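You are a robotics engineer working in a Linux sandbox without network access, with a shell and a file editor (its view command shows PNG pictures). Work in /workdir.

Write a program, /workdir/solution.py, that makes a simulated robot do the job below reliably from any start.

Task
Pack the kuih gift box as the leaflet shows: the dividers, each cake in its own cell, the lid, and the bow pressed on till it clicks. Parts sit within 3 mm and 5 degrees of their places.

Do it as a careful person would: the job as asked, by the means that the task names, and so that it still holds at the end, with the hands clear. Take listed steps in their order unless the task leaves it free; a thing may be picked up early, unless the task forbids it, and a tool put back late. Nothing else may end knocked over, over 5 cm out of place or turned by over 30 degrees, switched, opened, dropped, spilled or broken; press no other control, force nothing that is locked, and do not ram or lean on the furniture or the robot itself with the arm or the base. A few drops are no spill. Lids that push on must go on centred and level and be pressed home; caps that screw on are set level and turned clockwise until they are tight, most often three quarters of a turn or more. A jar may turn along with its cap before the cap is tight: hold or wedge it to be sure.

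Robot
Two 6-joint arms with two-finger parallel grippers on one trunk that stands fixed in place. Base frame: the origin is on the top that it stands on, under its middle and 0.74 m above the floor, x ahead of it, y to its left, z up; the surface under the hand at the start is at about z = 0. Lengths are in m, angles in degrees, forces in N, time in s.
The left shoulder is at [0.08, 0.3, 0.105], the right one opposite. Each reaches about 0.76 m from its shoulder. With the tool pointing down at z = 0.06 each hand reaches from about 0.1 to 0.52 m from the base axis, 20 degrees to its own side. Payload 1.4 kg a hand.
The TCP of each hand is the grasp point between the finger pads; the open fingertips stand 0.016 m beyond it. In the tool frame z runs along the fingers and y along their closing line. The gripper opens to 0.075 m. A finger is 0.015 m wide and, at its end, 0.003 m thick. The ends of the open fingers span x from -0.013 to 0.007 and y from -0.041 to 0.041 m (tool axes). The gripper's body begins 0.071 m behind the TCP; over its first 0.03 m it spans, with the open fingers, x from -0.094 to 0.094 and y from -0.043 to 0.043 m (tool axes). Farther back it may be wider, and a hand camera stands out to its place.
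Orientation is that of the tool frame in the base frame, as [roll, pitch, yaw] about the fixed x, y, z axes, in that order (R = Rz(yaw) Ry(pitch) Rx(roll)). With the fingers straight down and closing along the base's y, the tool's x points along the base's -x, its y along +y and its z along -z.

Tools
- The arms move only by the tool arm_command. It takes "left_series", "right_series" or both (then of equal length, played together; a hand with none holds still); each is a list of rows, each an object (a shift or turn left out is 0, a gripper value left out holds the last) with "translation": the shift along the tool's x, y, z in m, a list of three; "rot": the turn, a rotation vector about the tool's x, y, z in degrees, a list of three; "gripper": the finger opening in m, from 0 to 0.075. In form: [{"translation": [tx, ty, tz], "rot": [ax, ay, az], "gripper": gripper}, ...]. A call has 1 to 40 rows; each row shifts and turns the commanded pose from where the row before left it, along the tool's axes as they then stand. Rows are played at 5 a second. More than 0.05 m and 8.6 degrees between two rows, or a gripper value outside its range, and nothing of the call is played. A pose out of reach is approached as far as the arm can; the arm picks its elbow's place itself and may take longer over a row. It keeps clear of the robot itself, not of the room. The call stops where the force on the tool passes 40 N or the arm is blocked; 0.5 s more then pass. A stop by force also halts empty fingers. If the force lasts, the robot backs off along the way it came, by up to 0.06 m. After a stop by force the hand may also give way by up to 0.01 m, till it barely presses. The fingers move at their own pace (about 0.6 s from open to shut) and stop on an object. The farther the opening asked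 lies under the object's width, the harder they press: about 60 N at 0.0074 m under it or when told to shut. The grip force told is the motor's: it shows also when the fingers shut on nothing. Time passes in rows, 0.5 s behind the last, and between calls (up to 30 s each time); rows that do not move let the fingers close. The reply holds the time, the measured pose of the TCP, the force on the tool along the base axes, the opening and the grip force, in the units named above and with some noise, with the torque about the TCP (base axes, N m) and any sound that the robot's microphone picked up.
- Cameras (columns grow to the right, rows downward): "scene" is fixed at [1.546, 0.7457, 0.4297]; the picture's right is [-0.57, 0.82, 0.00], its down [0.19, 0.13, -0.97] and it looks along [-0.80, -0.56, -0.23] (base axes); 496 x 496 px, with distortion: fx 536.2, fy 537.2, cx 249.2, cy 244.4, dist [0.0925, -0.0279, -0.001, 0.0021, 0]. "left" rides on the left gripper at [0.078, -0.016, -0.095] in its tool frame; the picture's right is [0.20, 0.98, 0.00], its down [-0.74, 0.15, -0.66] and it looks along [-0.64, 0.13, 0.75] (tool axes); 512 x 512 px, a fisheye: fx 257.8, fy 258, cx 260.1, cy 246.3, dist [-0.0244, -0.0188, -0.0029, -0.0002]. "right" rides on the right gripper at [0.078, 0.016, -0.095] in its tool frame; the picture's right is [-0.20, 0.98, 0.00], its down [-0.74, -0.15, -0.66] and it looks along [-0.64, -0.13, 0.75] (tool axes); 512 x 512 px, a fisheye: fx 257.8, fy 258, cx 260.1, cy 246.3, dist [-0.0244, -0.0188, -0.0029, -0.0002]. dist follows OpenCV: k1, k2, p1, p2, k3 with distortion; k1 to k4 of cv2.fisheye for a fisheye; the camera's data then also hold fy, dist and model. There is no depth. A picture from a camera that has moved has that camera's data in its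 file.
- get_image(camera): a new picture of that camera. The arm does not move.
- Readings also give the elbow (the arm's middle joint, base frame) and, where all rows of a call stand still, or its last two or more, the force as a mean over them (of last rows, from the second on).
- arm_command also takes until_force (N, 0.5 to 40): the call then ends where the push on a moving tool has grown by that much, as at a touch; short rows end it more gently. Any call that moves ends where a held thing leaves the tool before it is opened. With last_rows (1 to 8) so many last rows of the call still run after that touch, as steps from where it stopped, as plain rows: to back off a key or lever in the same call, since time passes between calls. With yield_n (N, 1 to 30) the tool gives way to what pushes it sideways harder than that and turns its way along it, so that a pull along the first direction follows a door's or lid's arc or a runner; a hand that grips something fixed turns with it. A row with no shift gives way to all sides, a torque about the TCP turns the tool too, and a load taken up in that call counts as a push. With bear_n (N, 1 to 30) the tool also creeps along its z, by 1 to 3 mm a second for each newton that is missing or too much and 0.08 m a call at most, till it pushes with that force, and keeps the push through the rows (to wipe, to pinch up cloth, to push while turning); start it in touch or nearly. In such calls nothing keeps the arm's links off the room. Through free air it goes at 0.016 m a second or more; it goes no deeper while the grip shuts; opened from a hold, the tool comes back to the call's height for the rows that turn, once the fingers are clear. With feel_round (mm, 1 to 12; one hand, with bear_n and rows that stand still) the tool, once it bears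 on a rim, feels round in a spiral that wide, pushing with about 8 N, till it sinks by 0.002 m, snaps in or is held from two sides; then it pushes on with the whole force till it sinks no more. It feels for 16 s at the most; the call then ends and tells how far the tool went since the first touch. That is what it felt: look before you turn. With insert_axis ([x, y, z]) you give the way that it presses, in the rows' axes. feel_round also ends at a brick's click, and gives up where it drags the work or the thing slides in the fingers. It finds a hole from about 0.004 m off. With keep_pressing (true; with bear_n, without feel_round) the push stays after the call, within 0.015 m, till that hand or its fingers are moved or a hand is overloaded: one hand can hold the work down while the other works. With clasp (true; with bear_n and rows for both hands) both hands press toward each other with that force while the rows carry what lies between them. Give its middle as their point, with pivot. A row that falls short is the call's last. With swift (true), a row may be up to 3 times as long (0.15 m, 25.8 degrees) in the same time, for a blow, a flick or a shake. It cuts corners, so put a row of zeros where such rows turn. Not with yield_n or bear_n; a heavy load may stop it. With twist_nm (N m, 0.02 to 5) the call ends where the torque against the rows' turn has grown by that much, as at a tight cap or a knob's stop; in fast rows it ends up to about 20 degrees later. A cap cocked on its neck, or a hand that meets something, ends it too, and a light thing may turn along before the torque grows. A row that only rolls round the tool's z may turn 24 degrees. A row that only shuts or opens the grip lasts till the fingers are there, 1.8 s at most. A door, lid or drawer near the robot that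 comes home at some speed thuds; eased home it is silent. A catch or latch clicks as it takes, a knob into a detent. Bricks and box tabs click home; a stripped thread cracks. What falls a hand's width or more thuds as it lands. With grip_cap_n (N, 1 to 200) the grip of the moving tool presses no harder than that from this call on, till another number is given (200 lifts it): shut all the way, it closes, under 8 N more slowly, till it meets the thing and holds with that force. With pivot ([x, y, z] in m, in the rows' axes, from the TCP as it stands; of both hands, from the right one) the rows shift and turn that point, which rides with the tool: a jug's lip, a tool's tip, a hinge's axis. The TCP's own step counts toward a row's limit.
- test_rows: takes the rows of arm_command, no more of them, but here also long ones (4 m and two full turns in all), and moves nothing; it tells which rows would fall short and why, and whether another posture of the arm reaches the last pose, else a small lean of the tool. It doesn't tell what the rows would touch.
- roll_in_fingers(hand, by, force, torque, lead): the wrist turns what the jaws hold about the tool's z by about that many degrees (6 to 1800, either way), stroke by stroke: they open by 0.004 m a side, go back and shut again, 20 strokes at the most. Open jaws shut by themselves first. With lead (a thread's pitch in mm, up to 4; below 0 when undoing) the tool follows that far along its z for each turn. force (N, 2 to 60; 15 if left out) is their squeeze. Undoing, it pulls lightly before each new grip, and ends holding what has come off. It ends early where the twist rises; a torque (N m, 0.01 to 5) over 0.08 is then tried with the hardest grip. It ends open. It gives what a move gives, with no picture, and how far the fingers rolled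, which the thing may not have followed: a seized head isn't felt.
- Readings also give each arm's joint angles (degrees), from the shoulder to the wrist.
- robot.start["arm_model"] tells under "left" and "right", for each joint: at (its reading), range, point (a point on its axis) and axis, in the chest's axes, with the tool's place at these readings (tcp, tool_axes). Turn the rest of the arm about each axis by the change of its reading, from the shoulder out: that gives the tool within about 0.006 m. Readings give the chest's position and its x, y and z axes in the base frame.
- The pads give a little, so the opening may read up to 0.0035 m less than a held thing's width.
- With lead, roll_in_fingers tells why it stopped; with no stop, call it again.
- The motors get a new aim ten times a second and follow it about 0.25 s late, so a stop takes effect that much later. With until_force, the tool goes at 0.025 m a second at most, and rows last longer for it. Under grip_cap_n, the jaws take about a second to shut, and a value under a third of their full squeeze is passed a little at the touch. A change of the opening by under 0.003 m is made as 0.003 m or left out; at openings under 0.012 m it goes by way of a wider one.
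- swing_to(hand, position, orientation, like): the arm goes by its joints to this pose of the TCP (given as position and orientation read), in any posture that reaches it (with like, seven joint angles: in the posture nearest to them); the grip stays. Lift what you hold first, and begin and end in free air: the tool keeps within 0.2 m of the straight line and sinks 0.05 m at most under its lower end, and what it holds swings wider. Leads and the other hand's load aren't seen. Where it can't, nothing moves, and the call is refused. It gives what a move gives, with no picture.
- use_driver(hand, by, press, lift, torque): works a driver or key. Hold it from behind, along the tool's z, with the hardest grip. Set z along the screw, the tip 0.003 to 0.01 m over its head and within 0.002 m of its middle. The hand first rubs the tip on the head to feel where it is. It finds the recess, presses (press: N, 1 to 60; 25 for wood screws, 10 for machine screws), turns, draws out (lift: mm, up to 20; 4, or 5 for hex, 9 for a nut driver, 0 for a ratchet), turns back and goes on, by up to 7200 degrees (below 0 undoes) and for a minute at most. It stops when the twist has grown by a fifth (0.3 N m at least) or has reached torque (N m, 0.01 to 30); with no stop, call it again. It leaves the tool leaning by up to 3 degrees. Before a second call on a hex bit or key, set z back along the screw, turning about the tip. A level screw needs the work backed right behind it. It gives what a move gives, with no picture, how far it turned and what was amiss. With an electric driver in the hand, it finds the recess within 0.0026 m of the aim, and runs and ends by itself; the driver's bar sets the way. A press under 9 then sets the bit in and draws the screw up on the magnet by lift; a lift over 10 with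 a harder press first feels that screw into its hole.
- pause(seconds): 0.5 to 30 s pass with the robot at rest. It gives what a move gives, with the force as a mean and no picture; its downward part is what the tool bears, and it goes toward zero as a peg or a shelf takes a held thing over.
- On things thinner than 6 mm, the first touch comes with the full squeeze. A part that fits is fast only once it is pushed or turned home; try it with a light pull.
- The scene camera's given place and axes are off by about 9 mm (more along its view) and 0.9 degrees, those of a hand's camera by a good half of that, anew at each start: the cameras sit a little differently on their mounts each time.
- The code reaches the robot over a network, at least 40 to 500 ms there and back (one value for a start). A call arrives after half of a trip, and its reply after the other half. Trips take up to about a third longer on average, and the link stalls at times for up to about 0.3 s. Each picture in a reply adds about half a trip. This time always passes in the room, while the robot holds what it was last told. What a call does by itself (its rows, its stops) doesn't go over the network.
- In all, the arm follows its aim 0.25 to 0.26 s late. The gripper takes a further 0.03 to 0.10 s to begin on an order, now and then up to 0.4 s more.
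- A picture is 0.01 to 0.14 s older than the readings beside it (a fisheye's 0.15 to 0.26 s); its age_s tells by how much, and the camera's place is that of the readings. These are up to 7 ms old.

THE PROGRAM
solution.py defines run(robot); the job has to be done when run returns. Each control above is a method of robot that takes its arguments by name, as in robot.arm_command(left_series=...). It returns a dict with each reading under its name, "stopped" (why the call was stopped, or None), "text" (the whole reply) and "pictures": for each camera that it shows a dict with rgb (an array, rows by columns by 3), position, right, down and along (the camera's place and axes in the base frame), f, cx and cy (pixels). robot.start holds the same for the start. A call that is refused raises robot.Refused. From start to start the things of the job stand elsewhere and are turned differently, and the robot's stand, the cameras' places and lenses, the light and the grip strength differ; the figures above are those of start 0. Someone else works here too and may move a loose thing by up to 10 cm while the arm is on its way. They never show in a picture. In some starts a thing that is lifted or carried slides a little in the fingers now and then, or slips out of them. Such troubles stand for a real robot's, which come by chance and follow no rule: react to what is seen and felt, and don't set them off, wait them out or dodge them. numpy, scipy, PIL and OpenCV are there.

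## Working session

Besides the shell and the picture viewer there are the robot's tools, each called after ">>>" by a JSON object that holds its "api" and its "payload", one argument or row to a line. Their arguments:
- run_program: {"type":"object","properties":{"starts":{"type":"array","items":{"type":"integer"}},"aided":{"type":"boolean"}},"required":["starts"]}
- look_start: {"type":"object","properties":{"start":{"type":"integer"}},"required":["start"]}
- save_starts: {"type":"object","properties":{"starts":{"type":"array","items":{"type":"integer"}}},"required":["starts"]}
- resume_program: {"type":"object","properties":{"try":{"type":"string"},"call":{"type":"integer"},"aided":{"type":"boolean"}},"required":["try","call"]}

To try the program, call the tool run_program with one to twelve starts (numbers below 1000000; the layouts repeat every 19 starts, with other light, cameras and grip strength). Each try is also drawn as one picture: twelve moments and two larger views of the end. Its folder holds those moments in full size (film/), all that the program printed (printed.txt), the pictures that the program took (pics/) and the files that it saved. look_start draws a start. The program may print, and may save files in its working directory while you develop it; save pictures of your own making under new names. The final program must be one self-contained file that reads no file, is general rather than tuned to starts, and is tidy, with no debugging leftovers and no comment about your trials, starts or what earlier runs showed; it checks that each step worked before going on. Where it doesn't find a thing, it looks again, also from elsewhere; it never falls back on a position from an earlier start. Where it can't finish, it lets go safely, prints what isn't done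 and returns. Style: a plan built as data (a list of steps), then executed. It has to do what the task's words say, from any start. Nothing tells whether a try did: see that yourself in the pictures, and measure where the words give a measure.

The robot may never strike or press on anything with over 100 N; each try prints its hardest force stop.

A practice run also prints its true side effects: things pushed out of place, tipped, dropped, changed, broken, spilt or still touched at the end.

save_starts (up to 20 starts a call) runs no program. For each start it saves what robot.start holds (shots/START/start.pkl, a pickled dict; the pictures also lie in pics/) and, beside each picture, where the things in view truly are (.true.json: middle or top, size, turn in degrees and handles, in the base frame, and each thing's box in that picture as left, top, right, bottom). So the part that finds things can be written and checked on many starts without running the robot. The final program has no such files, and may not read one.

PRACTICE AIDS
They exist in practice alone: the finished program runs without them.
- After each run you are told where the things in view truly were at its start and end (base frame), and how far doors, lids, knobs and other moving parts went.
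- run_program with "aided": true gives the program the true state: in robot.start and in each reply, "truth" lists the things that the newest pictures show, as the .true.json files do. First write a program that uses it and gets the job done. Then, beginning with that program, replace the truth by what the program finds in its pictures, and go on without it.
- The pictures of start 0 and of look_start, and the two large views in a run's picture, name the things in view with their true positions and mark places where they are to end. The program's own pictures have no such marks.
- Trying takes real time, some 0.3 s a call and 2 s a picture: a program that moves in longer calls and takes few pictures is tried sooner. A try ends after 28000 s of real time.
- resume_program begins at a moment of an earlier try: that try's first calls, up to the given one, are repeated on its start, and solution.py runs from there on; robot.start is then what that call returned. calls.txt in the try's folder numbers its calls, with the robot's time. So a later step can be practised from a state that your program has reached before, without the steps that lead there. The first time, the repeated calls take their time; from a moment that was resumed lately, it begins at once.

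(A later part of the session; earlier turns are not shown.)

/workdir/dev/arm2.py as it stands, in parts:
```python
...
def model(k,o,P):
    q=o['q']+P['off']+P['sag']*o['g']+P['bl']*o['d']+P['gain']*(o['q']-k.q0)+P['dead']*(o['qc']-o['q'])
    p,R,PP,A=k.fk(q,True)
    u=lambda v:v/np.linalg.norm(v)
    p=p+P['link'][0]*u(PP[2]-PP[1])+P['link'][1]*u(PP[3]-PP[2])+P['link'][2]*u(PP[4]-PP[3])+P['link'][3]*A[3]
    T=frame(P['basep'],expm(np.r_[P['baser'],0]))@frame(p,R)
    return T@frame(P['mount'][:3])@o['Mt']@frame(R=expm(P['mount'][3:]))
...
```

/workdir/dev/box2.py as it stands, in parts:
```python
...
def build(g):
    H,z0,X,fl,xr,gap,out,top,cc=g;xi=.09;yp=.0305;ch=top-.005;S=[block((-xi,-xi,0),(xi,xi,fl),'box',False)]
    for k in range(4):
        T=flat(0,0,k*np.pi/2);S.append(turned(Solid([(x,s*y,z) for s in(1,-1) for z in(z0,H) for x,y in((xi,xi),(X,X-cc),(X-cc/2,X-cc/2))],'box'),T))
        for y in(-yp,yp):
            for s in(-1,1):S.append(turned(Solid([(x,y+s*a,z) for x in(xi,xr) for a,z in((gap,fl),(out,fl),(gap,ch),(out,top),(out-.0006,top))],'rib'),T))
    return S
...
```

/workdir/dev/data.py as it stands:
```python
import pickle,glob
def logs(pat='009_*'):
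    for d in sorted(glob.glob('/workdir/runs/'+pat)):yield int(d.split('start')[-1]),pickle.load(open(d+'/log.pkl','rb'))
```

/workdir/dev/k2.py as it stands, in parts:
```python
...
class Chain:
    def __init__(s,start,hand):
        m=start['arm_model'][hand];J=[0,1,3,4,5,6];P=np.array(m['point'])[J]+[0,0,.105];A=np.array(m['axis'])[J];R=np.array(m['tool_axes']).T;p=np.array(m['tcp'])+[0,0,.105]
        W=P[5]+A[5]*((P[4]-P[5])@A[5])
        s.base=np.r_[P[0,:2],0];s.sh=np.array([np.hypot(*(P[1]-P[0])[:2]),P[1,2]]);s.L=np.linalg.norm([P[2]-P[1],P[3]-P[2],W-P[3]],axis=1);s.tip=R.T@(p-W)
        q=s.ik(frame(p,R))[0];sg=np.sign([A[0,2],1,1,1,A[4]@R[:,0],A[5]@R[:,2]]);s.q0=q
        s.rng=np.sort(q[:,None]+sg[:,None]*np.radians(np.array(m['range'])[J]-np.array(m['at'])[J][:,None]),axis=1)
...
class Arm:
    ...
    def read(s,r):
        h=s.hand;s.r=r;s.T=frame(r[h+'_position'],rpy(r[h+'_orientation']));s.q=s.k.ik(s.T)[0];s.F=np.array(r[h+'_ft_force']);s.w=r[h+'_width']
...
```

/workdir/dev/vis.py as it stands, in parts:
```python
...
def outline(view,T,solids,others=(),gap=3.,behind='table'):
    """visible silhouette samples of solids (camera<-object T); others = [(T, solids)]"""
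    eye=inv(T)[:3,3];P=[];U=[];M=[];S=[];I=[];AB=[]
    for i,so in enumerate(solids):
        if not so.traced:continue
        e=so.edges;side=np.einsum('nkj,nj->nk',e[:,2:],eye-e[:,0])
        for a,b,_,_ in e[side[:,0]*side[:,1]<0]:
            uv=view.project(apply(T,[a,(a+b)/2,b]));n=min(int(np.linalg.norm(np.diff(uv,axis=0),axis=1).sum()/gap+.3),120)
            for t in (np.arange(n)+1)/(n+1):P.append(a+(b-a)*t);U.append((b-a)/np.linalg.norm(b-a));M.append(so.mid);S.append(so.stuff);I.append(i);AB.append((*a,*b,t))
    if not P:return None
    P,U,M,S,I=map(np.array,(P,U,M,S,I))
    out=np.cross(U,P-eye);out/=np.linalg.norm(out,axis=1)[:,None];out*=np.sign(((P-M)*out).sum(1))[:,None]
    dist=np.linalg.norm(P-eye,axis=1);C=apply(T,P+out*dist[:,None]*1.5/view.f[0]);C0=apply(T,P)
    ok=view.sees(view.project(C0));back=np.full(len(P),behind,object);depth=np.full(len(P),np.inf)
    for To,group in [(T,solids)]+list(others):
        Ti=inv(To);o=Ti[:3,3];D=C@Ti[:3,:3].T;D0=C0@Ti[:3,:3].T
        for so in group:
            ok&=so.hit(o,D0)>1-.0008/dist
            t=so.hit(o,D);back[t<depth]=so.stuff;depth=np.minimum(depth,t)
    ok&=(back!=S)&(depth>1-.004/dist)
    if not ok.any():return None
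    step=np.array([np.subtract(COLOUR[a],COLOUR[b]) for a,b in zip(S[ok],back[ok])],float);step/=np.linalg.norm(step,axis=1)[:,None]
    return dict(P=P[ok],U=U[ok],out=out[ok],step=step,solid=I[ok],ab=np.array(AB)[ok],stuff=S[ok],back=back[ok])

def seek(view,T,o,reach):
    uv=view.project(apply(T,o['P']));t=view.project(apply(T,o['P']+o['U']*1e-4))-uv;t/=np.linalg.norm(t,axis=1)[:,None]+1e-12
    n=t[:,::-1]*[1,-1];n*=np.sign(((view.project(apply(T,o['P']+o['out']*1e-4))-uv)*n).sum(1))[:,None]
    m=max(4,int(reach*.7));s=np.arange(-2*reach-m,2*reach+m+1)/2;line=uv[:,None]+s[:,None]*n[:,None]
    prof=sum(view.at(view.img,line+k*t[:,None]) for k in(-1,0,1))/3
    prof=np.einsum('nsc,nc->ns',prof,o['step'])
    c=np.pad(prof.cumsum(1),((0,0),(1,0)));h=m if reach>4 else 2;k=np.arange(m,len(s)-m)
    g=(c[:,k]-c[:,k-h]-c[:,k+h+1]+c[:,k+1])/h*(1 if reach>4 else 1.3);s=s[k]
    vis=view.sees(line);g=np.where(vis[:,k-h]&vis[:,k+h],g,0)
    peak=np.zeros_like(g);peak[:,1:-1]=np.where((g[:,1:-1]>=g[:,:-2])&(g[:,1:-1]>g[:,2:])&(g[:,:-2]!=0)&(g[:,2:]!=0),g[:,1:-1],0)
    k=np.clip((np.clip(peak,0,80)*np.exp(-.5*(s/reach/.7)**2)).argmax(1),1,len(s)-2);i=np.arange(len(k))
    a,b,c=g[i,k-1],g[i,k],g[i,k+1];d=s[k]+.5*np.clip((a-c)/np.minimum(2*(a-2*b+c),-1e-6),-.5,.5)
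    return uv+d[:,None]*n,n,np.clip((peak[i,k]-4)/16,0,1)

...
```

View /workdir/dev/v.png

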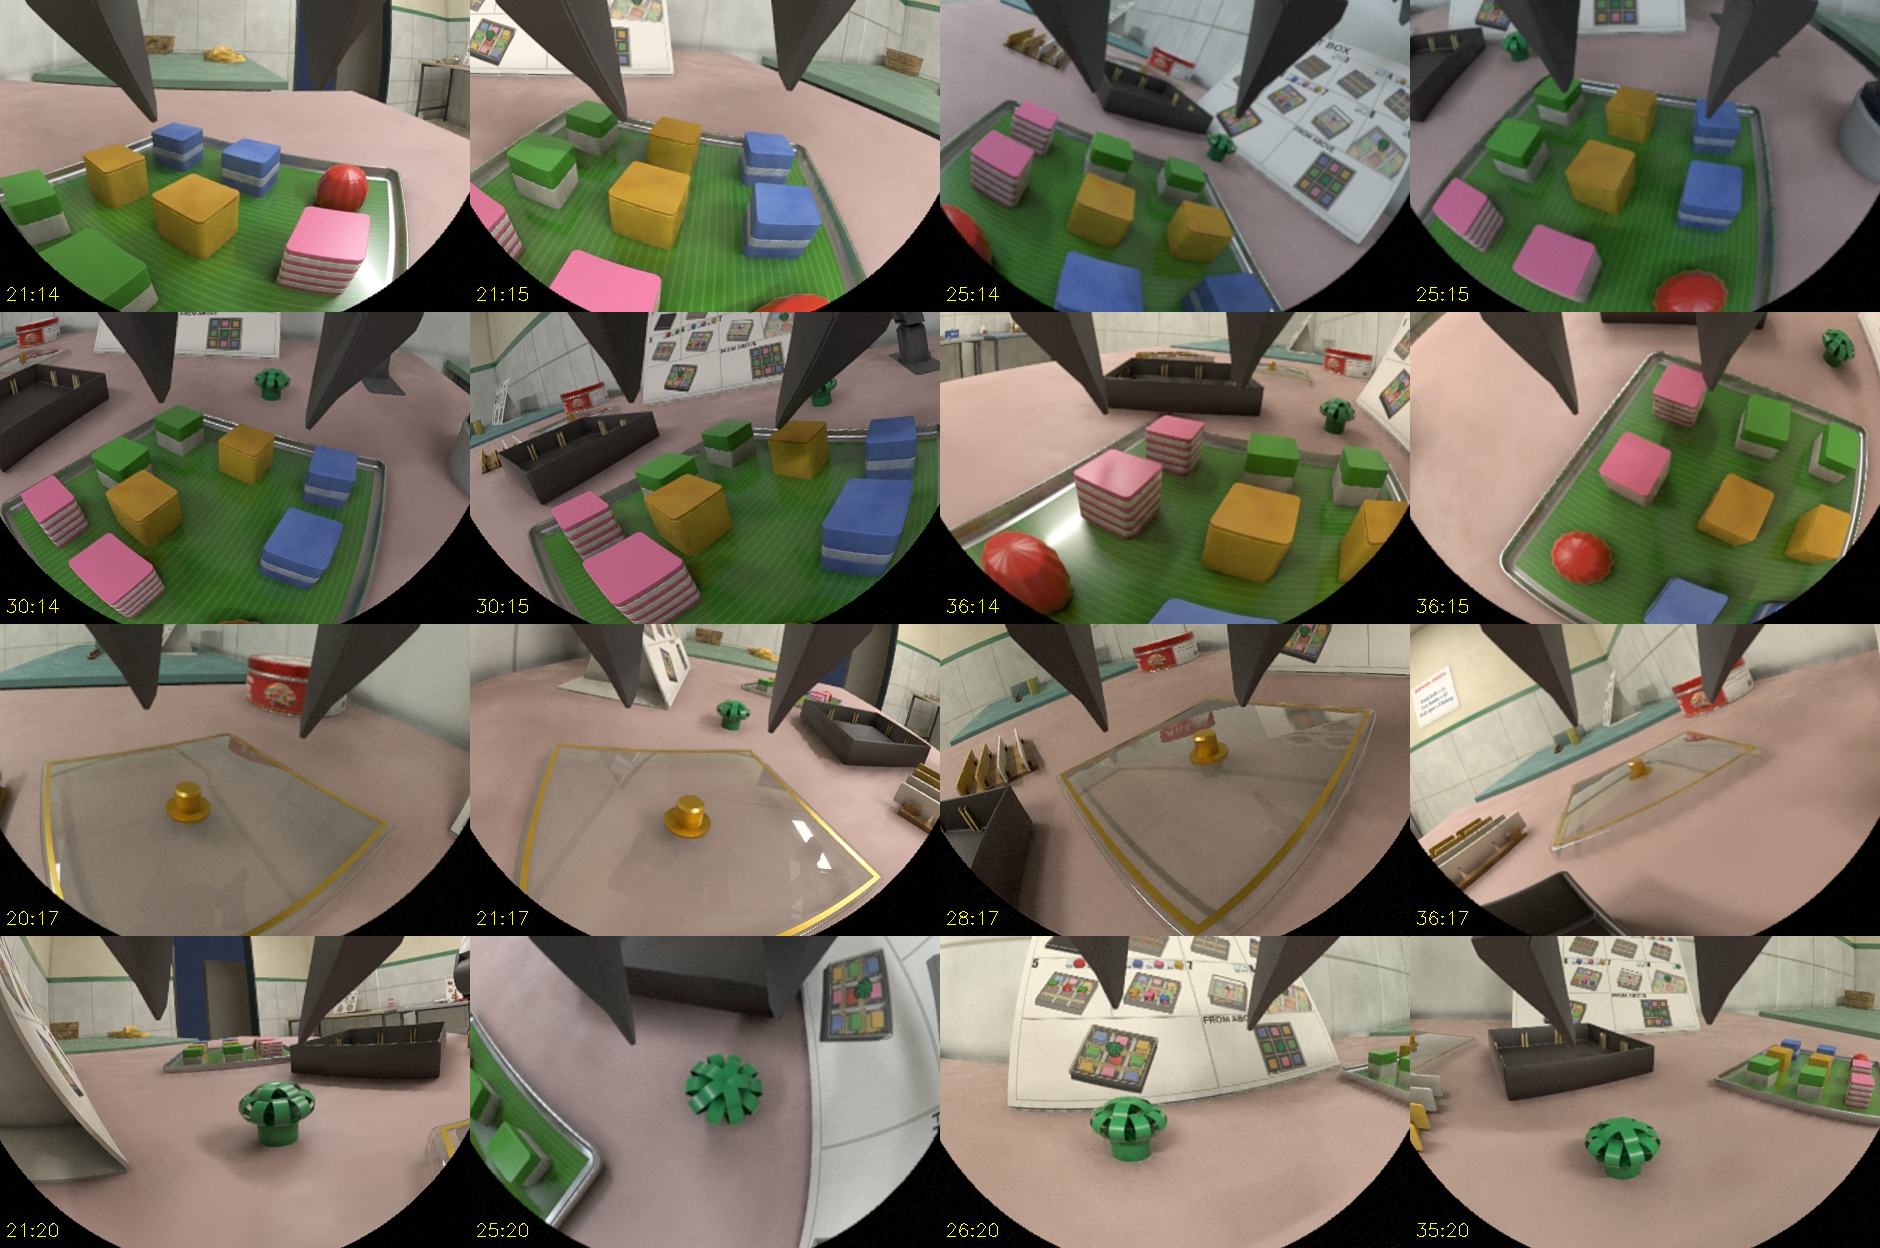

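```bash
cd /workdir
cat > dev/src/a_geometry.py <<'EOF'
import functools
import itertools

import cv2
import numpy as np
from scipy.spatial import ConvexHull
from scipy.spatial.transform import Rotation

MM = 0.001
DEG = np.pi / 180


# ---------------------------------------------------------------- rigid motions

def frame(p=(0, 0, 0), R=np.eye(3)):
    """The 4 x 4 pose with origin p and axes R; either may be a stack."""
    p, R = np.asarray(p, float), np.asarray(R, float)
    T = np.zeros(np.broadcast_shapes(p.shape[:-1], R.shape[:-2]) + (4, 4))
    T[..., :3, :3], T[..., :3, 3], T[..., 3, 3] = R, p, 1
    return T


def about(axis, angle):
    """The turn about the x, y or z axis (0, 1, 2), as a pose."""
    angle = np.asarray(angle, float)
    T, i, j = np.zeros(angle.shape + (4, 4)), (axis + 1) % 3, (axis + 2) % 3
    T[..., axis, axis] = T[..., 3, 3] = 1
    T[..., i, i] = T[..., j, j] = np.cos(angle)
    T[..., j, i], T[..., i, j] = np.sin(angle), -np.sin(angle)
    return T


def shift(x=0., y=0., z=0.):
    return frame(np.stack(np.broadcast_arrays(x, y, z), -1))


def flat(x, y, yaw=0., z=0.):
    return shift(x, y, z) @ about(2, yaw)


def yaw_of(T):
    return np.arctan2(T[..., 1, 0], T[..., 0, 0])


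def inv(T):
    R = np.swapaxes(T[..., :3, :3], -1, -2)
    return frame(-(R @ T[..., :3, 3:])[..., 0], R)


def apply(T, points):
    """Points (n x 3) carried by a pose, or by each of a stack of poses."""
    return np.asarray(points) @ np.swapaxes(T[..., :3, :3], -1, -2) + T[..., None, :3, 3]


def twist(x):
    """The pose for six numbers: a shift and a rotation vector."""
    x = np.array(x, float)
    return frame(x[..., :3], Rotation.from_rotvec(x[..., 3:]).as_matrix())


def untwist(T):
    return np.concatenate([T[..., :3, 3], Rotation.from_matrix(T[..., :3, :3]).as_rotvec()], -1)


def adjoint(T):
    """Carries a small twist from a pose's own axes to its parent's."""
    R, A = T[:3, :3], np.zeros((6, 6))
    A[:3, :3], A[3:, 3:], A[:3, 3:] = R, R, np.cross(T[:3, 3], R.T).T
    return A


def norm(v):
    return np.linalg.norm(v, axis=-1)


def unit(v):
    return v / (norm(v)[..., None] + 1e-12)


def wrap(angle, period=2 * np.pi):
    return (angle + period / 2) % period - period / 2


def spread(*values):
    """Six standard deviations, given in mm and degrees."""
    return np.array(values) * np.repeat([MM, DEG], 3)


# ---------------------------------------------------------------- shapes

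class Shape:
    """A union of convex solids, each given as (stuff, corners in mm[, whether its outline is used])."""

    def __init__(self, solids):
        self.stuff = np.array([STUFF.index(solid[0]) for solid in solids])
        self.corners = [np.array(solid[1], float) * MM for solid in solids]
        planes, edges, owners = [], [], []
        for k, (solid, V) in enumerate(zip(solids, self.corners)):
            hull = ConvexHull(V)
            planes.append(np.unique(hull.equations.round(6) + 0., axis=0))
            for i, (triangle, neighbours) in enumerate(zip(hull.simplices, hull.neighbors)):
                for corner, j in enumerate(neighbours):
                    a, b = hull.equations[[i, j], :3]
                    if j > i and a @ b < .9999:
                        edges.append([*V[np.delete(triangle, corner)], a, b])
                        owners.append(k)
        self.planes = np.array([np.resize(p, (max(map(len, planes)), 4)) for p in planes])
        self.edges, self.owners = np.array(edges), np.array(owners)
        self.traced = np.array([len(solid) < 3 or solid[2] for solid in solids])
        every = np.concatenate(self.corners)
        self.low, self.high = every.min(0), every.max(0)
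        self.middle, self.radius = (self.low + self.high) / 2, norm(self.high - self.low) / 2

    def hit(self, eye, rays):
        """How far along each ray the shape begins (inf if it is missed), and the stuff met there."""
        far, stuff = np.full(len(rays), np.inf), np.zeros(len(rays), int)
        near = norm(np.cross(self.middle - eye, unit(rays))) < self.radius
        if near.any():
            slope = np.tensordot(rays[near], self.planes[..., :3], (1, 2))
            t = -(self.planes @ np.r_[eye, 1]) / np.where(slope == 0, 1e-12, slope)
            enter, leave = np.where(slope < 0, t, 0).max(-1), np.where(slope >= 0, t, np.inf).min(-1)
            enter = np.where((enter < leave) & (enter > 0), enter, np.inf)
            far[near], stuff[near] = enter.min(1), self.stuff[enter.argmin(1)]
        return far, stuff


def brick(xs, ys, zs):
    return list(itertools.product(xs, ys, zs))


def lathe(profile, sides=16):
    """Corners of a round solid with this (radius, height) profile."""
    angles = np.arange(sides) * 2 * np.pi / sides
    grow = 2 / (1 + np.cos(np.pi / sides))
    return [(grow * r * np.cos(a), grow * r * np.sin(a), z) for r, z in profile for a in angles]


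def slab(half, corner, zs):
    """Corners of a square layer with cut corners."""
    return [(sx * x, sy * y, z) for sx, sy, z in brick((1, -1), (1, -1), zs)
            for x, y in ((half, half - corner), (half - corner, half))]


def fourfold(solids):
    return [(stuff, apply(about(2, k * np.pi / 2), corners), *rest)
            for k in range(4) for stuff, corners, *rest in solids]
EOF
cat > dev/src/b_things.py <<'EOF'
# Colours as they look where the table has the first of them.
COLOUR = dict(table=(185, 150, 140), far=(170, 168, 152), hand=(55, 52, 50), card=(50, 47, 44),
              rib=(140, 122, 75), wood=(120, 82, 38), lemon=(190, 145, 40), white=(190, 188, 175),
              gold=(175, 130, 45), glass=(170, 148, 132), steel=(130, 122, 115), leaf=(58, 105, 32),
              pink=(215, 95, 135), yellow=(190, 125, 25), blue=(85, 110, 180), green=(70, 140, 45),
              red=(185, 40, 28), rice=(165, 160, 145), ribbon=(22, 105, 58), paper=(205, 203, 190))
STUFF = list(COLOUR)

PITCH = 61 * MM            # from cell to cell of the box
FLOOR = 4 * MM             # top of the box's floor
RIM = 38 * MM
LENGTH = 179 * MM          # of a divider
HEIGHT = 22 * MM


def box_shape():
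    wall = [(x, side * y, z) for side in (1, -1) for z in (3, 37.5) for x, y in ((90, 90), (92.6, 91), (91.8, 91.8))]
    ribs = [('rib', [(x, slot + side * y, z) for x in (85.2, 90)
                     for y, z in ((2.1, 6), (5, 6), (2.1, 24.8), (4.4, 29.8), (5, 29.8))])
            for slot in (-30.5, 30.5) for side in (1, -1)]
    return Shape([('card', brick((-90, 90), (-90, 90), (0, 6)), False)] + fourfold([('card', wall)] + ribs))


def divider_shape(stuff):
    return Shape([(stuff, [(side * x, y, z) for side in (1, -1) for y in (-1.5, 1.5)
                           for x, z in ((87, 0), (89.5, 2.5), (89.5, 21), (88.5, 22))])])


def rack_shape():
    blocks = [('wood', brick((x - 8, x + 8), (y - 6, y + 6), (6, 13)), False) for x in (-65, 65) for y in (-48, -16, 16, 48)]
    return Shape([('wood', brick((-78, 78), (-63, 63), (0, 6)))] + blocks)


def cake_shape(*layers):
    return Shape([(stuff, slab(16, 1.8, zs)) for stuff, zs in layers])


# A finger from its tip back: tool z, x of its back edge, and y of its inner and outer faces (mm).
FINGER = [(14, -1, .2, 2.7), (8, -10, .2, 3.8), (0, -17, .2, 5.3), (-9, -25.6, .8, 6.7), (-16, -31.7, 1.2, 8.7),
          (-28, -43, 2, 13.8), (-40, -52, 2.5, 18.7), (-49, -58, 2.5, 22.5), (-72, -75, 2.5, 24)]
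FRONT = 7                  # tool x of the fingers' front faces (mm)


@functools.lru_cache(64)
def hand_shape(opening):
    """The gripper at an opening given in mm."""
    fingers = [('hand', [(x, side * (opening / 2 + y), z) for z, back, inner, outer in FINGER[i:i + 2]
                         for x, y in ((FRONT, 0), (FRONT, outer), (back, inner), (back, inner + 1))], i < 7)
               for side in (1, -1) for i in range(len(FINGER) - 1)]
    return Shape(fingers + [('hand', brick((-90, 8), (-70, 70), (-112, -64)), False),
                            ('hand', brick((-70, -7), (-32, 32), (-220, -112)), False)])


SHAPES = {
    'box': box_shape(),
    'yellow divider': divider_shape('lemon'),
    'white divider': divider_shape('white'),
    'rack': rack_shape(),
    'tray': Shape([('leaf', brick((-100, 100), (-100, 100), (0, 4))), ('steel', slab(112, 5, (0, 3.9)))]),
    'pink cake': cake_shape(('pink', (0, 28))),
    'yellow cake': cake_shape(('yellow', (0, 28))),
    'blue cake': cake_shape(('blue', (0, 10)), ('rice', (10, 16)), ('blue', (16, 28))),
    'green cake': cake_shape(('rice', (0, 16)), ('green', (16, 28))),
    'red cake': Shape([('red', lathe([(17, 0), (17.5, 10), (15.5, 18), (10, 24), (4, 26)]))]),
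    'lid': Shape(fourfold([('gold', [(x, side * x, z) for x in (89, 93) for side in (1, -1) for z in (16, 16.3)])])
                 + [('gold', lathe([(12, 16), (12, 18)])), ('gold', lathe([(7, 18), (7, 31), (6, 32)]))]),
    'bow': Shape([('ribbon', lathe([(12, 0), (12, 18)])),
                  ('ribbon', lathe([(17, 17), (22, 22), (22, 27), (17, 33), (8, 36)]))]),
}
EOF
cat > dev/src/c_seeing.py <<'EOF'
# ---------------------------------------------------------------- pictures

PALETTE = np.array(list(COLOUR.values()), float)
SCATTER = .3 ** 2 * PALETTE[:, :, None] * PALETTE[:, None] + 9 ** 2 * np.eye(3)


def contrasts():
    """For each pair of stuffs, the mix of red, green and blue that steps by one between them in any shade."""
    step = PALETTE[:, None] - PALETTE
    mix = np.linalg.solve(SCATTER[:, None] + SCATTER, step[..., None])[..., 0]
    power = (mix * step).sum(-1, keepdims=True)
    return mix / np.maximum(power, 1.5)


CONTRAST = contrasts()


class View:
    """A fisheye picture, balanced on the table's colour. Points are given in the camera's axes."""

    def __init__(self, picture, pose, balance):
        self.focus = np.array([picture['f'], picture['fy']])
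        self.centre, self.bend = np.array([picture['cx'], picture['cy']]), np.r_[picture['dist'][::-1], 1]
        rgb = picture['rgb'].astype(np.float32)
        self.pixels = np.dstack(np.meshgrid(*map(np.arange, rgb.shape[1::-1])))
        self.lit = (norm(self.pixels - self.centre) < 262).astype(np.uint8)
        self.clear = self.lit.copy()
        self.balance = self.table_colour(rgb[::4, ::4], pose, balance)
        self.image = rgb * (PALETTE[0] / self.balance).astype(np.float32)

    def table_colour(self, rgb, pose, known):
        rays = self.rays(self.pixels[::4, ::4]) @ pose[:3, :3].T
        red, green, blue = np.moveaxis(rgb + 1, -1, 0)
        pink = ((rays[..., 2] < -pose[2, 3]) & (green > 50) & (red > 1.09 * green) & (red < 1.5 * green)
                & (blue > .75 * green) & (blue < 1.13 * green))
        if pink.sum() < 100:
            return known
        return np.median(rgb[pink & (green >= np.median(green[pink]))], axis=0)

    def project(self, points):
        r = np.hypot(points[..., 0], points[..., 1]) + 1e-12
        angle = np.arctan2(r, points[..., 2])
        scale = angle * np.polyval(self.bend, np.minimum(angle, 1.3) ** 2) / r
        return points[..., :2] * scale[..., None] * self.focus + self.centre

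    def rays(self, pixels):
        xy = (pixels - self.centre) / self.focus
        angle = r = norm(xy)[..., None] + 1e-12
        for _ in range(6):
            angle = r / np.polyval(self.bend, np.minimum(angle, 1.3) ** 2)
        return np.concatenate([xy * np.sin(angle) / r, np.cos(angle)], -1)

    @staticmethod
    def sample(image, pixels, how=cv2.INTER_LINEAR):
        spots = pixels.astype(np.float32).reshape(len(pixels), -1, 2)
        return cv2.remap(image, spots, None, how).reshape(pixels.shape[:-1] + image.shape[2:])

    def sees(self, pixels):
        return self.sample(self.clear, pixels, cv2.INTER_NEAREST) > 0

    def cover(self, shape, pose, margin=3):
        """Marks the pixels as hidden that a shape stands in front of."""
        t = np.linspace(0, 1, 6)[:, None, None]
        for k in range(len(shape.stuff)):
            edges = shape.edges[shape.owners == k]
            points = (edges[:, 0] * (1 - t) + edges[:, 1] * t).reshape(-1, 3)
            hull = cv2.convexHull(self.project(apply(pose, points)).round().astype(np.int32))
            cv2.fillConvexPoly(self.clear, hull, 0)
            cv2.polylines(self.clear, [hull], True, 0, 2 * margin)

    @functools.cached_property
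    def soft(self):
        return cv2.GaussianBlur(self.image, None, 1.5)


def first_hit(scene, rays):
    """Distance and stuff of what each camera ray meets first in a scene: a list of (shape, pose)."""
    depth, stuff = np.full(len(rays), np.inf), np.full(len(rays), STUFF.index('far'))
    for shape, pose in scene:
        far, met = shape.hit(-pose[:3, 3] @ pose[:3, :3], rays @ pose[:3, :3])
        depth, stuff = np.minimum(depth, far), np.where(far < depth, met, stuff)
    return depth, stuff


class Outline:
    """Points along the visible outline of a shape, with the colour step to be expected across each."""

    def __init__(self, view, shape, pose, scene):
        eye = -pose[:3, 3] @ pose[:3, :3]
        facing = np.einsum('nkj,nj->nk', shape.edges[:, 2:], eye - shape.edges[:, 0])
        rim = (facing[:, 0] * facing[:, 1] < 0) & shape.traced[shape.owners]
        edges, owners = shape.edges[rim], shape.owners[rim]
        lengths = norm(view.project(apply(pose, edges[:, 1])) - view.project(apply(pose, edges[:, 0])))
        ends = np.cumsum(np.minimum(lengths, 300))
        gap = np.clip(ends[-1] / 400, 2, 5)
        steps = np.interp(np.arange(.5 * gap, ends[-1] + gap / 2, gap), np.r_[0, ends], np.arange(len(ends) + 1))
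        index = np.minimum(steps.astype(int), len(ends) - 1)
        a, b, n1, n2 = np.moveaxis(edges[index], 1, 0)
        points = a + (b - a) * (steps - index)[:, None]
        out = unit(np.cross(b - a, points - eye))
        out *= np.sign((out * (n1 + n2)).sum(1))[:, None]
        far = norm(points - eye)
        on, beside = apply(pose, points), apply(pose, points + out * far[:, None] * 1.5 / view.focus[0])
        depth, back = first_hit([(shape, pose), *scene], unit(np.r_[on, beside]))
        stuff, back = shape.stuff[owners[index]], back[len(on):]
        keep = (view.sees(view.project(on)) & (depth[:len(on)] > far - .8 * MM)
                & (depth[len(on):] > far - 4 * MM) & (back != stuff))
        self.view, self.gap = view, gap
        self.points, self.along, self.out = points[keep], unit(b - a)[keep], out[keep]
        self.stuff, self.back = stuff[keep], back[keep]
        self.contrast = CONTRAST[self.stuff, self.back]

    def pixels(self, pose):
        """Where the points lie in the picture, and their outward normals there."""
        at, ahead, outside = (self.view.project(apply(pose, self.points + 1e-4 * step))
                              for step in (0, self.along, self.out))
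        normal = unit((ahead - at)[..., ::-1] * [1, -1])
        return at, normal * np.sign(((outside - at) * normal).sum(-1, keepdims=True))

    def score(self, poses, width, most=70):
        """How well the colours on both sides of the outline agree, for each of a stack of poses."""
        pick = slice(None, None, len(self.points) // most + 1)
        normal = self.pixels(poses[0])[1][pick]
        at = self.view.project(apply(poses, self.points[pick]))
        inside, outside = at - width * normal, at + width * normal
        step = self.view.sample(self.view.soft, inside) - self.view.sample(self.view.soft, outside)
        step = np.clip((step * self.contrast[pick]).sum(-1), -.3, .7) / .7
        return np.where(self.view.sees(inside) & self.view.sees(outside), step, .15).mean(-1)

    def seek(self, pose, reach):
        """For each point the likeliest edge within reach pixels: (place, normal, trust)."""
        at, normal = self.pixels(pose)
        offsets = np.arange(-2 * reach - 4, 2 * reach + 5) / 2
        line = at[:, None] + offsets[:, None] * normal[:, None]
        along = normal[:, None, ::-1] * [1, -1]
        profile = sum(self.view.sample(self.view.image, line + k * along) for k in (-1, 0, 1)) / 3
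        profile = np.einsum('nsc,nc->ns', profile, self.contrast)
        profile[~self.view.sees(line)] = np.nan
        slope = (profile[:, :-6] + 2 * profile[:, 1:-5] + profile[:, 2:-4]
                 - profile[:, 4:-2] - 2 * profile[:, 5:-1] - profile[:, 6:]) / 4
        before, middle, after = slope[:, :-2], slope[:, 1:-1], slope[:, 2:]
        peak = np.where((middle >= before) & (middle > after), middle, 0)
        best = (np.clip(peak, 0, .5) * np.exp(-(offsets[4:-4] / reach) ** 2)).argmax(1)
        a, b, c, peak = (np.nan_to_num(v[np.arange(len(at)), best]) for v in (before, middle, after, peak))
        offset = offsets[4 + best] + .5 * np.clip((a - c) / np.minimum(2 * (a - 2 * b + c), -1e-6), -.5, .5)
        return at + offset[:, None] * normal, normal, np.clip((peak - .05) / .15, 0, 1)


class Match:
    """A shape's pose in a view, found from a guess with this covariance (as a twist in the shape's axes).

    offset is the twist from the guess, weight its information matrix, share the part of the outline seen.
    """

    def __init__(self, view, shape, guess, doubt, scene):
        self.offset, self.weight, self.share, self.length = np.zeros(6), np.zeros((6, 6)), 0., 0.
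        trace = lambda: Outline(view, shape, guess @ twist(self.offset), scene)
        outline, prior = trace(), np.linalg.inv(doubt)
        if len(outline.points) < 12:
            return
        self.search(outline, guess, doubt)
        for reach in (5, 4, 3, 2, 2):
            if reach in (5, 3):
                outline = trace()
            if len(outline.points) < 12:
                return
            edge, normal, trust = outline.seek(guess @ twist(self.offset), reach)
            poses = guess @ twist(self.offset + 1e-6 * np.eye(7, 6, -1))
            misses = ((view.project(apply(poses, outline.points)) - edge) * normal).sum(-1)
            miss, J, step = misses[0], (misses[1:] - misses[0]).T / 1e-6, np.zeros(6)
            for width in np.array([3, 2, 1.5, 1, 1, 1]) * max(reach / 4, .7):
                w = trust / (1 + ((miss + J @ step) / width) ** 2) ** 2 * outline.gap / 10
                self.weight = J.T @ (J * w[:, None])
                step = -np.linalg.solve(self.weight + prior, J.T @ (w * miss) + prior @ self.offset)
            self.offset = self.offset + step
        self.outline, self.miss, self.trust = outline, miss + J @ step, trust
        self.share, self.length = np.mean(trust * (abs(self.miss) < 1.2)), len(miss) * outline.gap
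        self.pull = prior @ self.offset + self.weight @ self.offset

    def search(self, outline, guess, doubt):
        """Narrows a wide guess down by drawing poses and keeping those that fit the picture best."""
        draws, prior, cloud = np.random.default_rng(0), np.linalg.inv(doubt), doubt
        for _ in range(5):
            offsets = self.offset + draws.normal(size=(500, 6)) @ np.linalg.cholesky(cloud).T * 1.3
            offsets[0] = self.offset
            poses = guess @ twist(offsets)
            scatter = norm(outline.view.project(apply(poses[:40], outline.points[::5])).std(0)).mean()
            if scatter < 1.8:
                return
            score = outline.score(poses, np.clip(scatter / 5, 1.5, 4))
            best = offsets[np.argsort(.008 * (offsets @ prior * offsets).sum(1) - score)[:15]]
            self.offset = best[:3].mean(0) if scatter < 4 else best[0]
            cloud = .7 * np.cov(best.T) + .1 * cloud
EOF
cat > dev/src/d_belief.py <<'EOF'
# ---------------------------------------------------------------- what is known

class Belief:
    """One Kalman filter over the errors of both arms, their cameras and the places of all things."""

    def __init__(self):
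        self.cover, self.members = np.zeros((0, 0)), []

    def join(self, member, sigma):
        known = len(self.cover)
        self.cover = np.pad(self.cover, (0, len(sigma)))
        self.members.append(member)
        member.slot = slice(known, len(self.cover))
        self.loosen(member, sigma)

    def loosen(self, member, sigma, keep=1.):
        """Adds doubt to a member's part of the state; keep is how much of the old error lasts."""
        self.cover[member.slot] *= keep
        self.cover[:, member.slot] *= keep
        self.cover[member.slot, member.slot] += np.diag(np.square(sigma))

    def fuse(self, J, weight, pull):
        """Takes in a measurement of J @ state that is given in information form."""
        PJ = self.cover @ J.T
        gain = PJ @ np.linalg.inv(np.eye(len(J)) + weight @ J @ PJ)
        self.cover = self.cover - gain @ weight @ PJ.T
        self.cover = (self.cover + self.cover.T) / 2
        for member in self.members:
            member.correct(gain[member.slot] @ pull)


class Node:
    """A pose that is held relative to a parent node (None: the robot's base frame)."""

    def __init__(self, belief, parent, local, sigma):
        self.belief, self.parent, self.local = belief, parent, local
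        belief.join(self, sigma)

    @property
    def pose(self):
        return self.local if self.parent is None else self.parent.pose @ self.local

    def jacobian(self):
        """How the node moves, as a twist in the base frame, with each number of the filter's state."""
        J = np.zeros((6, len(self.belief.cover))) if self.parent is None else self.parent.jacobian()
        J[:, self.slot] += adjoint(self.pose)
        return J

    def correct(self, change):
        self.local = self.local @ twist(change)

    def put(self, parent, pose, sigma):
        """Starts afresh at this pose in the base frame, riding on another parent."""
        self.parent, self.local = parent, pose if parent is None else inv(parent.pose) @ pose
        self.belief.loosen(self, sigma, keep=0)


class Chain:
    """An arm's nominal kinematics, in closed form and for stacks of poses.

    Joints: heading, shoulder (from upright), elbow (from straight), wrist pitch, wrist yaw, roll.
    """

    def __init__(self, model, chest):
        joints = [0, 1, 3, 4, 5, 6]
        points, axes = np.array(model['point'])[joints] + chest, np.array(model['axis'])[joints]
        tool = frame(np.array(model['tcp']) + chest, np.array(model['tool_axes']).T)
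        wrist = points[5] + axes[5] * ((points[4] - points[5]) @ axes[5])
        self.base = points[0] * [1, 1, 0]
        self.shoulder = np.array([norm((points[1] - points[0])[:2]), points[1, 2]])
        self.lengths = norm(np.diff([*points[1:4], wrist], axis=0))
        self.tip = (tool[:3, 3] - wrist) @ tool[:3, :3]
        sense = np.sign([axes[0, 2], 1, 1, 1, axes[4] @ tool[:3, 0], axes[5] @ tool[:3, 2]])
        travel = (np.array(model['range']).T - model['at'])[:, joints] * DEG
        self.low, self.high = np.sort(self.joints(tool) + sense * travel, axis=0)

    def joints(self, tool):
        """The joint angles for a tool pose; the elbow is straight (0) where it is out of reach."""
        wrist = tool[..., :3, 3] - tool[..., :3, :3] @ self.tip - self.base
        heading = np.arctan2(wrist[..., 1], wrist[..., 0])
        M = about(2, -heading) @ tool
        pitch = np.arctan2(M[..., 0, 2], M[..., 2, 2]) % (2 * np.pi)
        upper, fore, last = self.lengths
        r = norm(wrist[..., :2]) - self.shoulder[0] - last * np.sin(pitch)
        z = wrist[..., 2] - self.shoulder[1] - last * np.cos(pitch)
        elbow = np.arccos(np.clip((r * r + z * z - upper ** 2 - fore ** 2) / (2 * upper * fore), -1, 1))
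        lean = np.arctan2(r, z) - np.arctan2(fore * np.sin(elbow), upper + fore * np.cos(elbow))
        return np.stack([heading, lean, elbow, pitch - lean - elbow, -np.arcsin(np.clip(M[..., 1, 2], -1, 1)),
                         np.arctan2(M[..., 1, 0], M[..., 1, 1])], -1)

    def links(self, q):
        """The places of the shoulder, the elbow and the two wrist joints."""
        angles = np.cumsum(q[..., 1:4], -1)
        steps = self.lengths[:, None] * np.stack([np.sin(angles), np.cos(angles)], -1)
        r, z = np.moveaxis(self.shoulder + np.tri(4, 3, -1) @ steps, -1, 0)
        return self.base + np.stack([r * np.cos(q[..., :1]), r * np.sin(q[..., :1]), z], -1)

    def tool(self, q):
        turn = about(2, q[..., 0]) @ about(1, q[..., 1:4].sum(-1)) @ about(0, q[..., 4]) @ about(2, q[..., 5])
        return frame(self.links(q)[..., 3, :]) @ turn @ frame(self.tip)

    def loads(self, q):
        """The weight's torque on each joint (N m), roughly."""
        links, heading = self.links(q), np.stack([np.cos(q[..., 0]), np.sin(q[..., 0])], -1)
        hand = apply(self.tool(q), [(-.03, 0, -.09)])
        r = (np.concatenate([links, hand], -2)[..., :2] * heading[..., None, :]).sum(-1)
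        weights = np.array([0, 10, 7, 6, 7])
        return np.stack([(r[..., k + 1:] - r[..., k:k + 1]) @ weights[k + 1:] for k in range(3)], -1)


class Flange:
    """The tool as it truly stands for given motor angles: joint offsets, sag and a shifted base."""

    LASH = .08 * DEG

    def __init__(self, belief, chain, q):
        self.chain, self.q, self.lash = chain, q, 0.
        self.base = Node(belief, None, frame(chain.base), spread(4, 4, 3, .4, .6, .1))
        self.errors = np.r_[np.zeros(6), .08, 0, .3] * DEG
        belief.join(self, np.array([1.2, 1.2, 1.5, 2, 2, 2, .08, .15, .4]) * DEG)

    def correct(self, change):
        self.errors = self.errors + change

    def bent(self, q):
        """True minus read joint angles."""
        return self.errors[:6] + (self.errors[6:] * self.chain.loads(q)) @ np.eye(3, 6, 1) + self.lash * np.eye(6)[0]

    def mounting(self):
        return self.base.pose @ frame(-self.chain.base)

    def pose_at(self, q):
        return self.mounting() @ self.chain.tool(q + self.bent(q))

    def joints_for(self, pose):
        q = self.chain.joints(inv(self.mounting()) @ pose)
        return q - self.bent(q - self.bent(q))

    @property
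    def pose(self):
        return self.pose_at(self.q)

    def jacobian(self):
        poses = self.mounting() @ self.chain.tool(self.q + self.bent(self.q) + 1e-6 * np.eye(7, 6, -1))
        screws = untwist(poses[1:] @ inv(poses[0])).T / 1e-6
        J = self.base.jacobian()
        J[:, self.slot] = np.c_[screws, screws[:, 1:4] * self.chain.loads(self.q)]
        return J
EOF
cat > dev/build.py <<'EOF'
import glob,sys
def source(upto='z'):
    return '\n\n'.join(open(f).read().rstrip('\n')+'\n' for f in sorted(glob.glob('/workdir/dev/src/*.py')) if f.split('/')[-1][0]<=upto)
def load(upto='z',name='sol'):
    open(f'/workdir/dev/{name}.py','w').write(source(upto))
if __name__=='__main__':
    load()
    if len(sys.argv)>1:open('/workdir/solution.py','w').write(source() if sys.argv[1]=='final' else open(sys.argv[1]).read())
EOF
python3 dev/build.py; cd dev; time python3 -c "import sol; print(sol.CONTRAST[sol.STUFF.index('white'),0]*100,sol.CONTRAST[sol.STUFF.index('card'),0]*100,sol.CONTRAST[sol.STUFF.index('green'),sol.STUFF.index('leaf')]*100)"
```

```text
[-2.61422635  1.62556365  1.46570609] [-0.93064471  0.12407018  0.13393548] [-1.82152512  1.32925502  1.21830911]
real	0m0.424s
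user	0m0.531s
sys	0m0.047s
```

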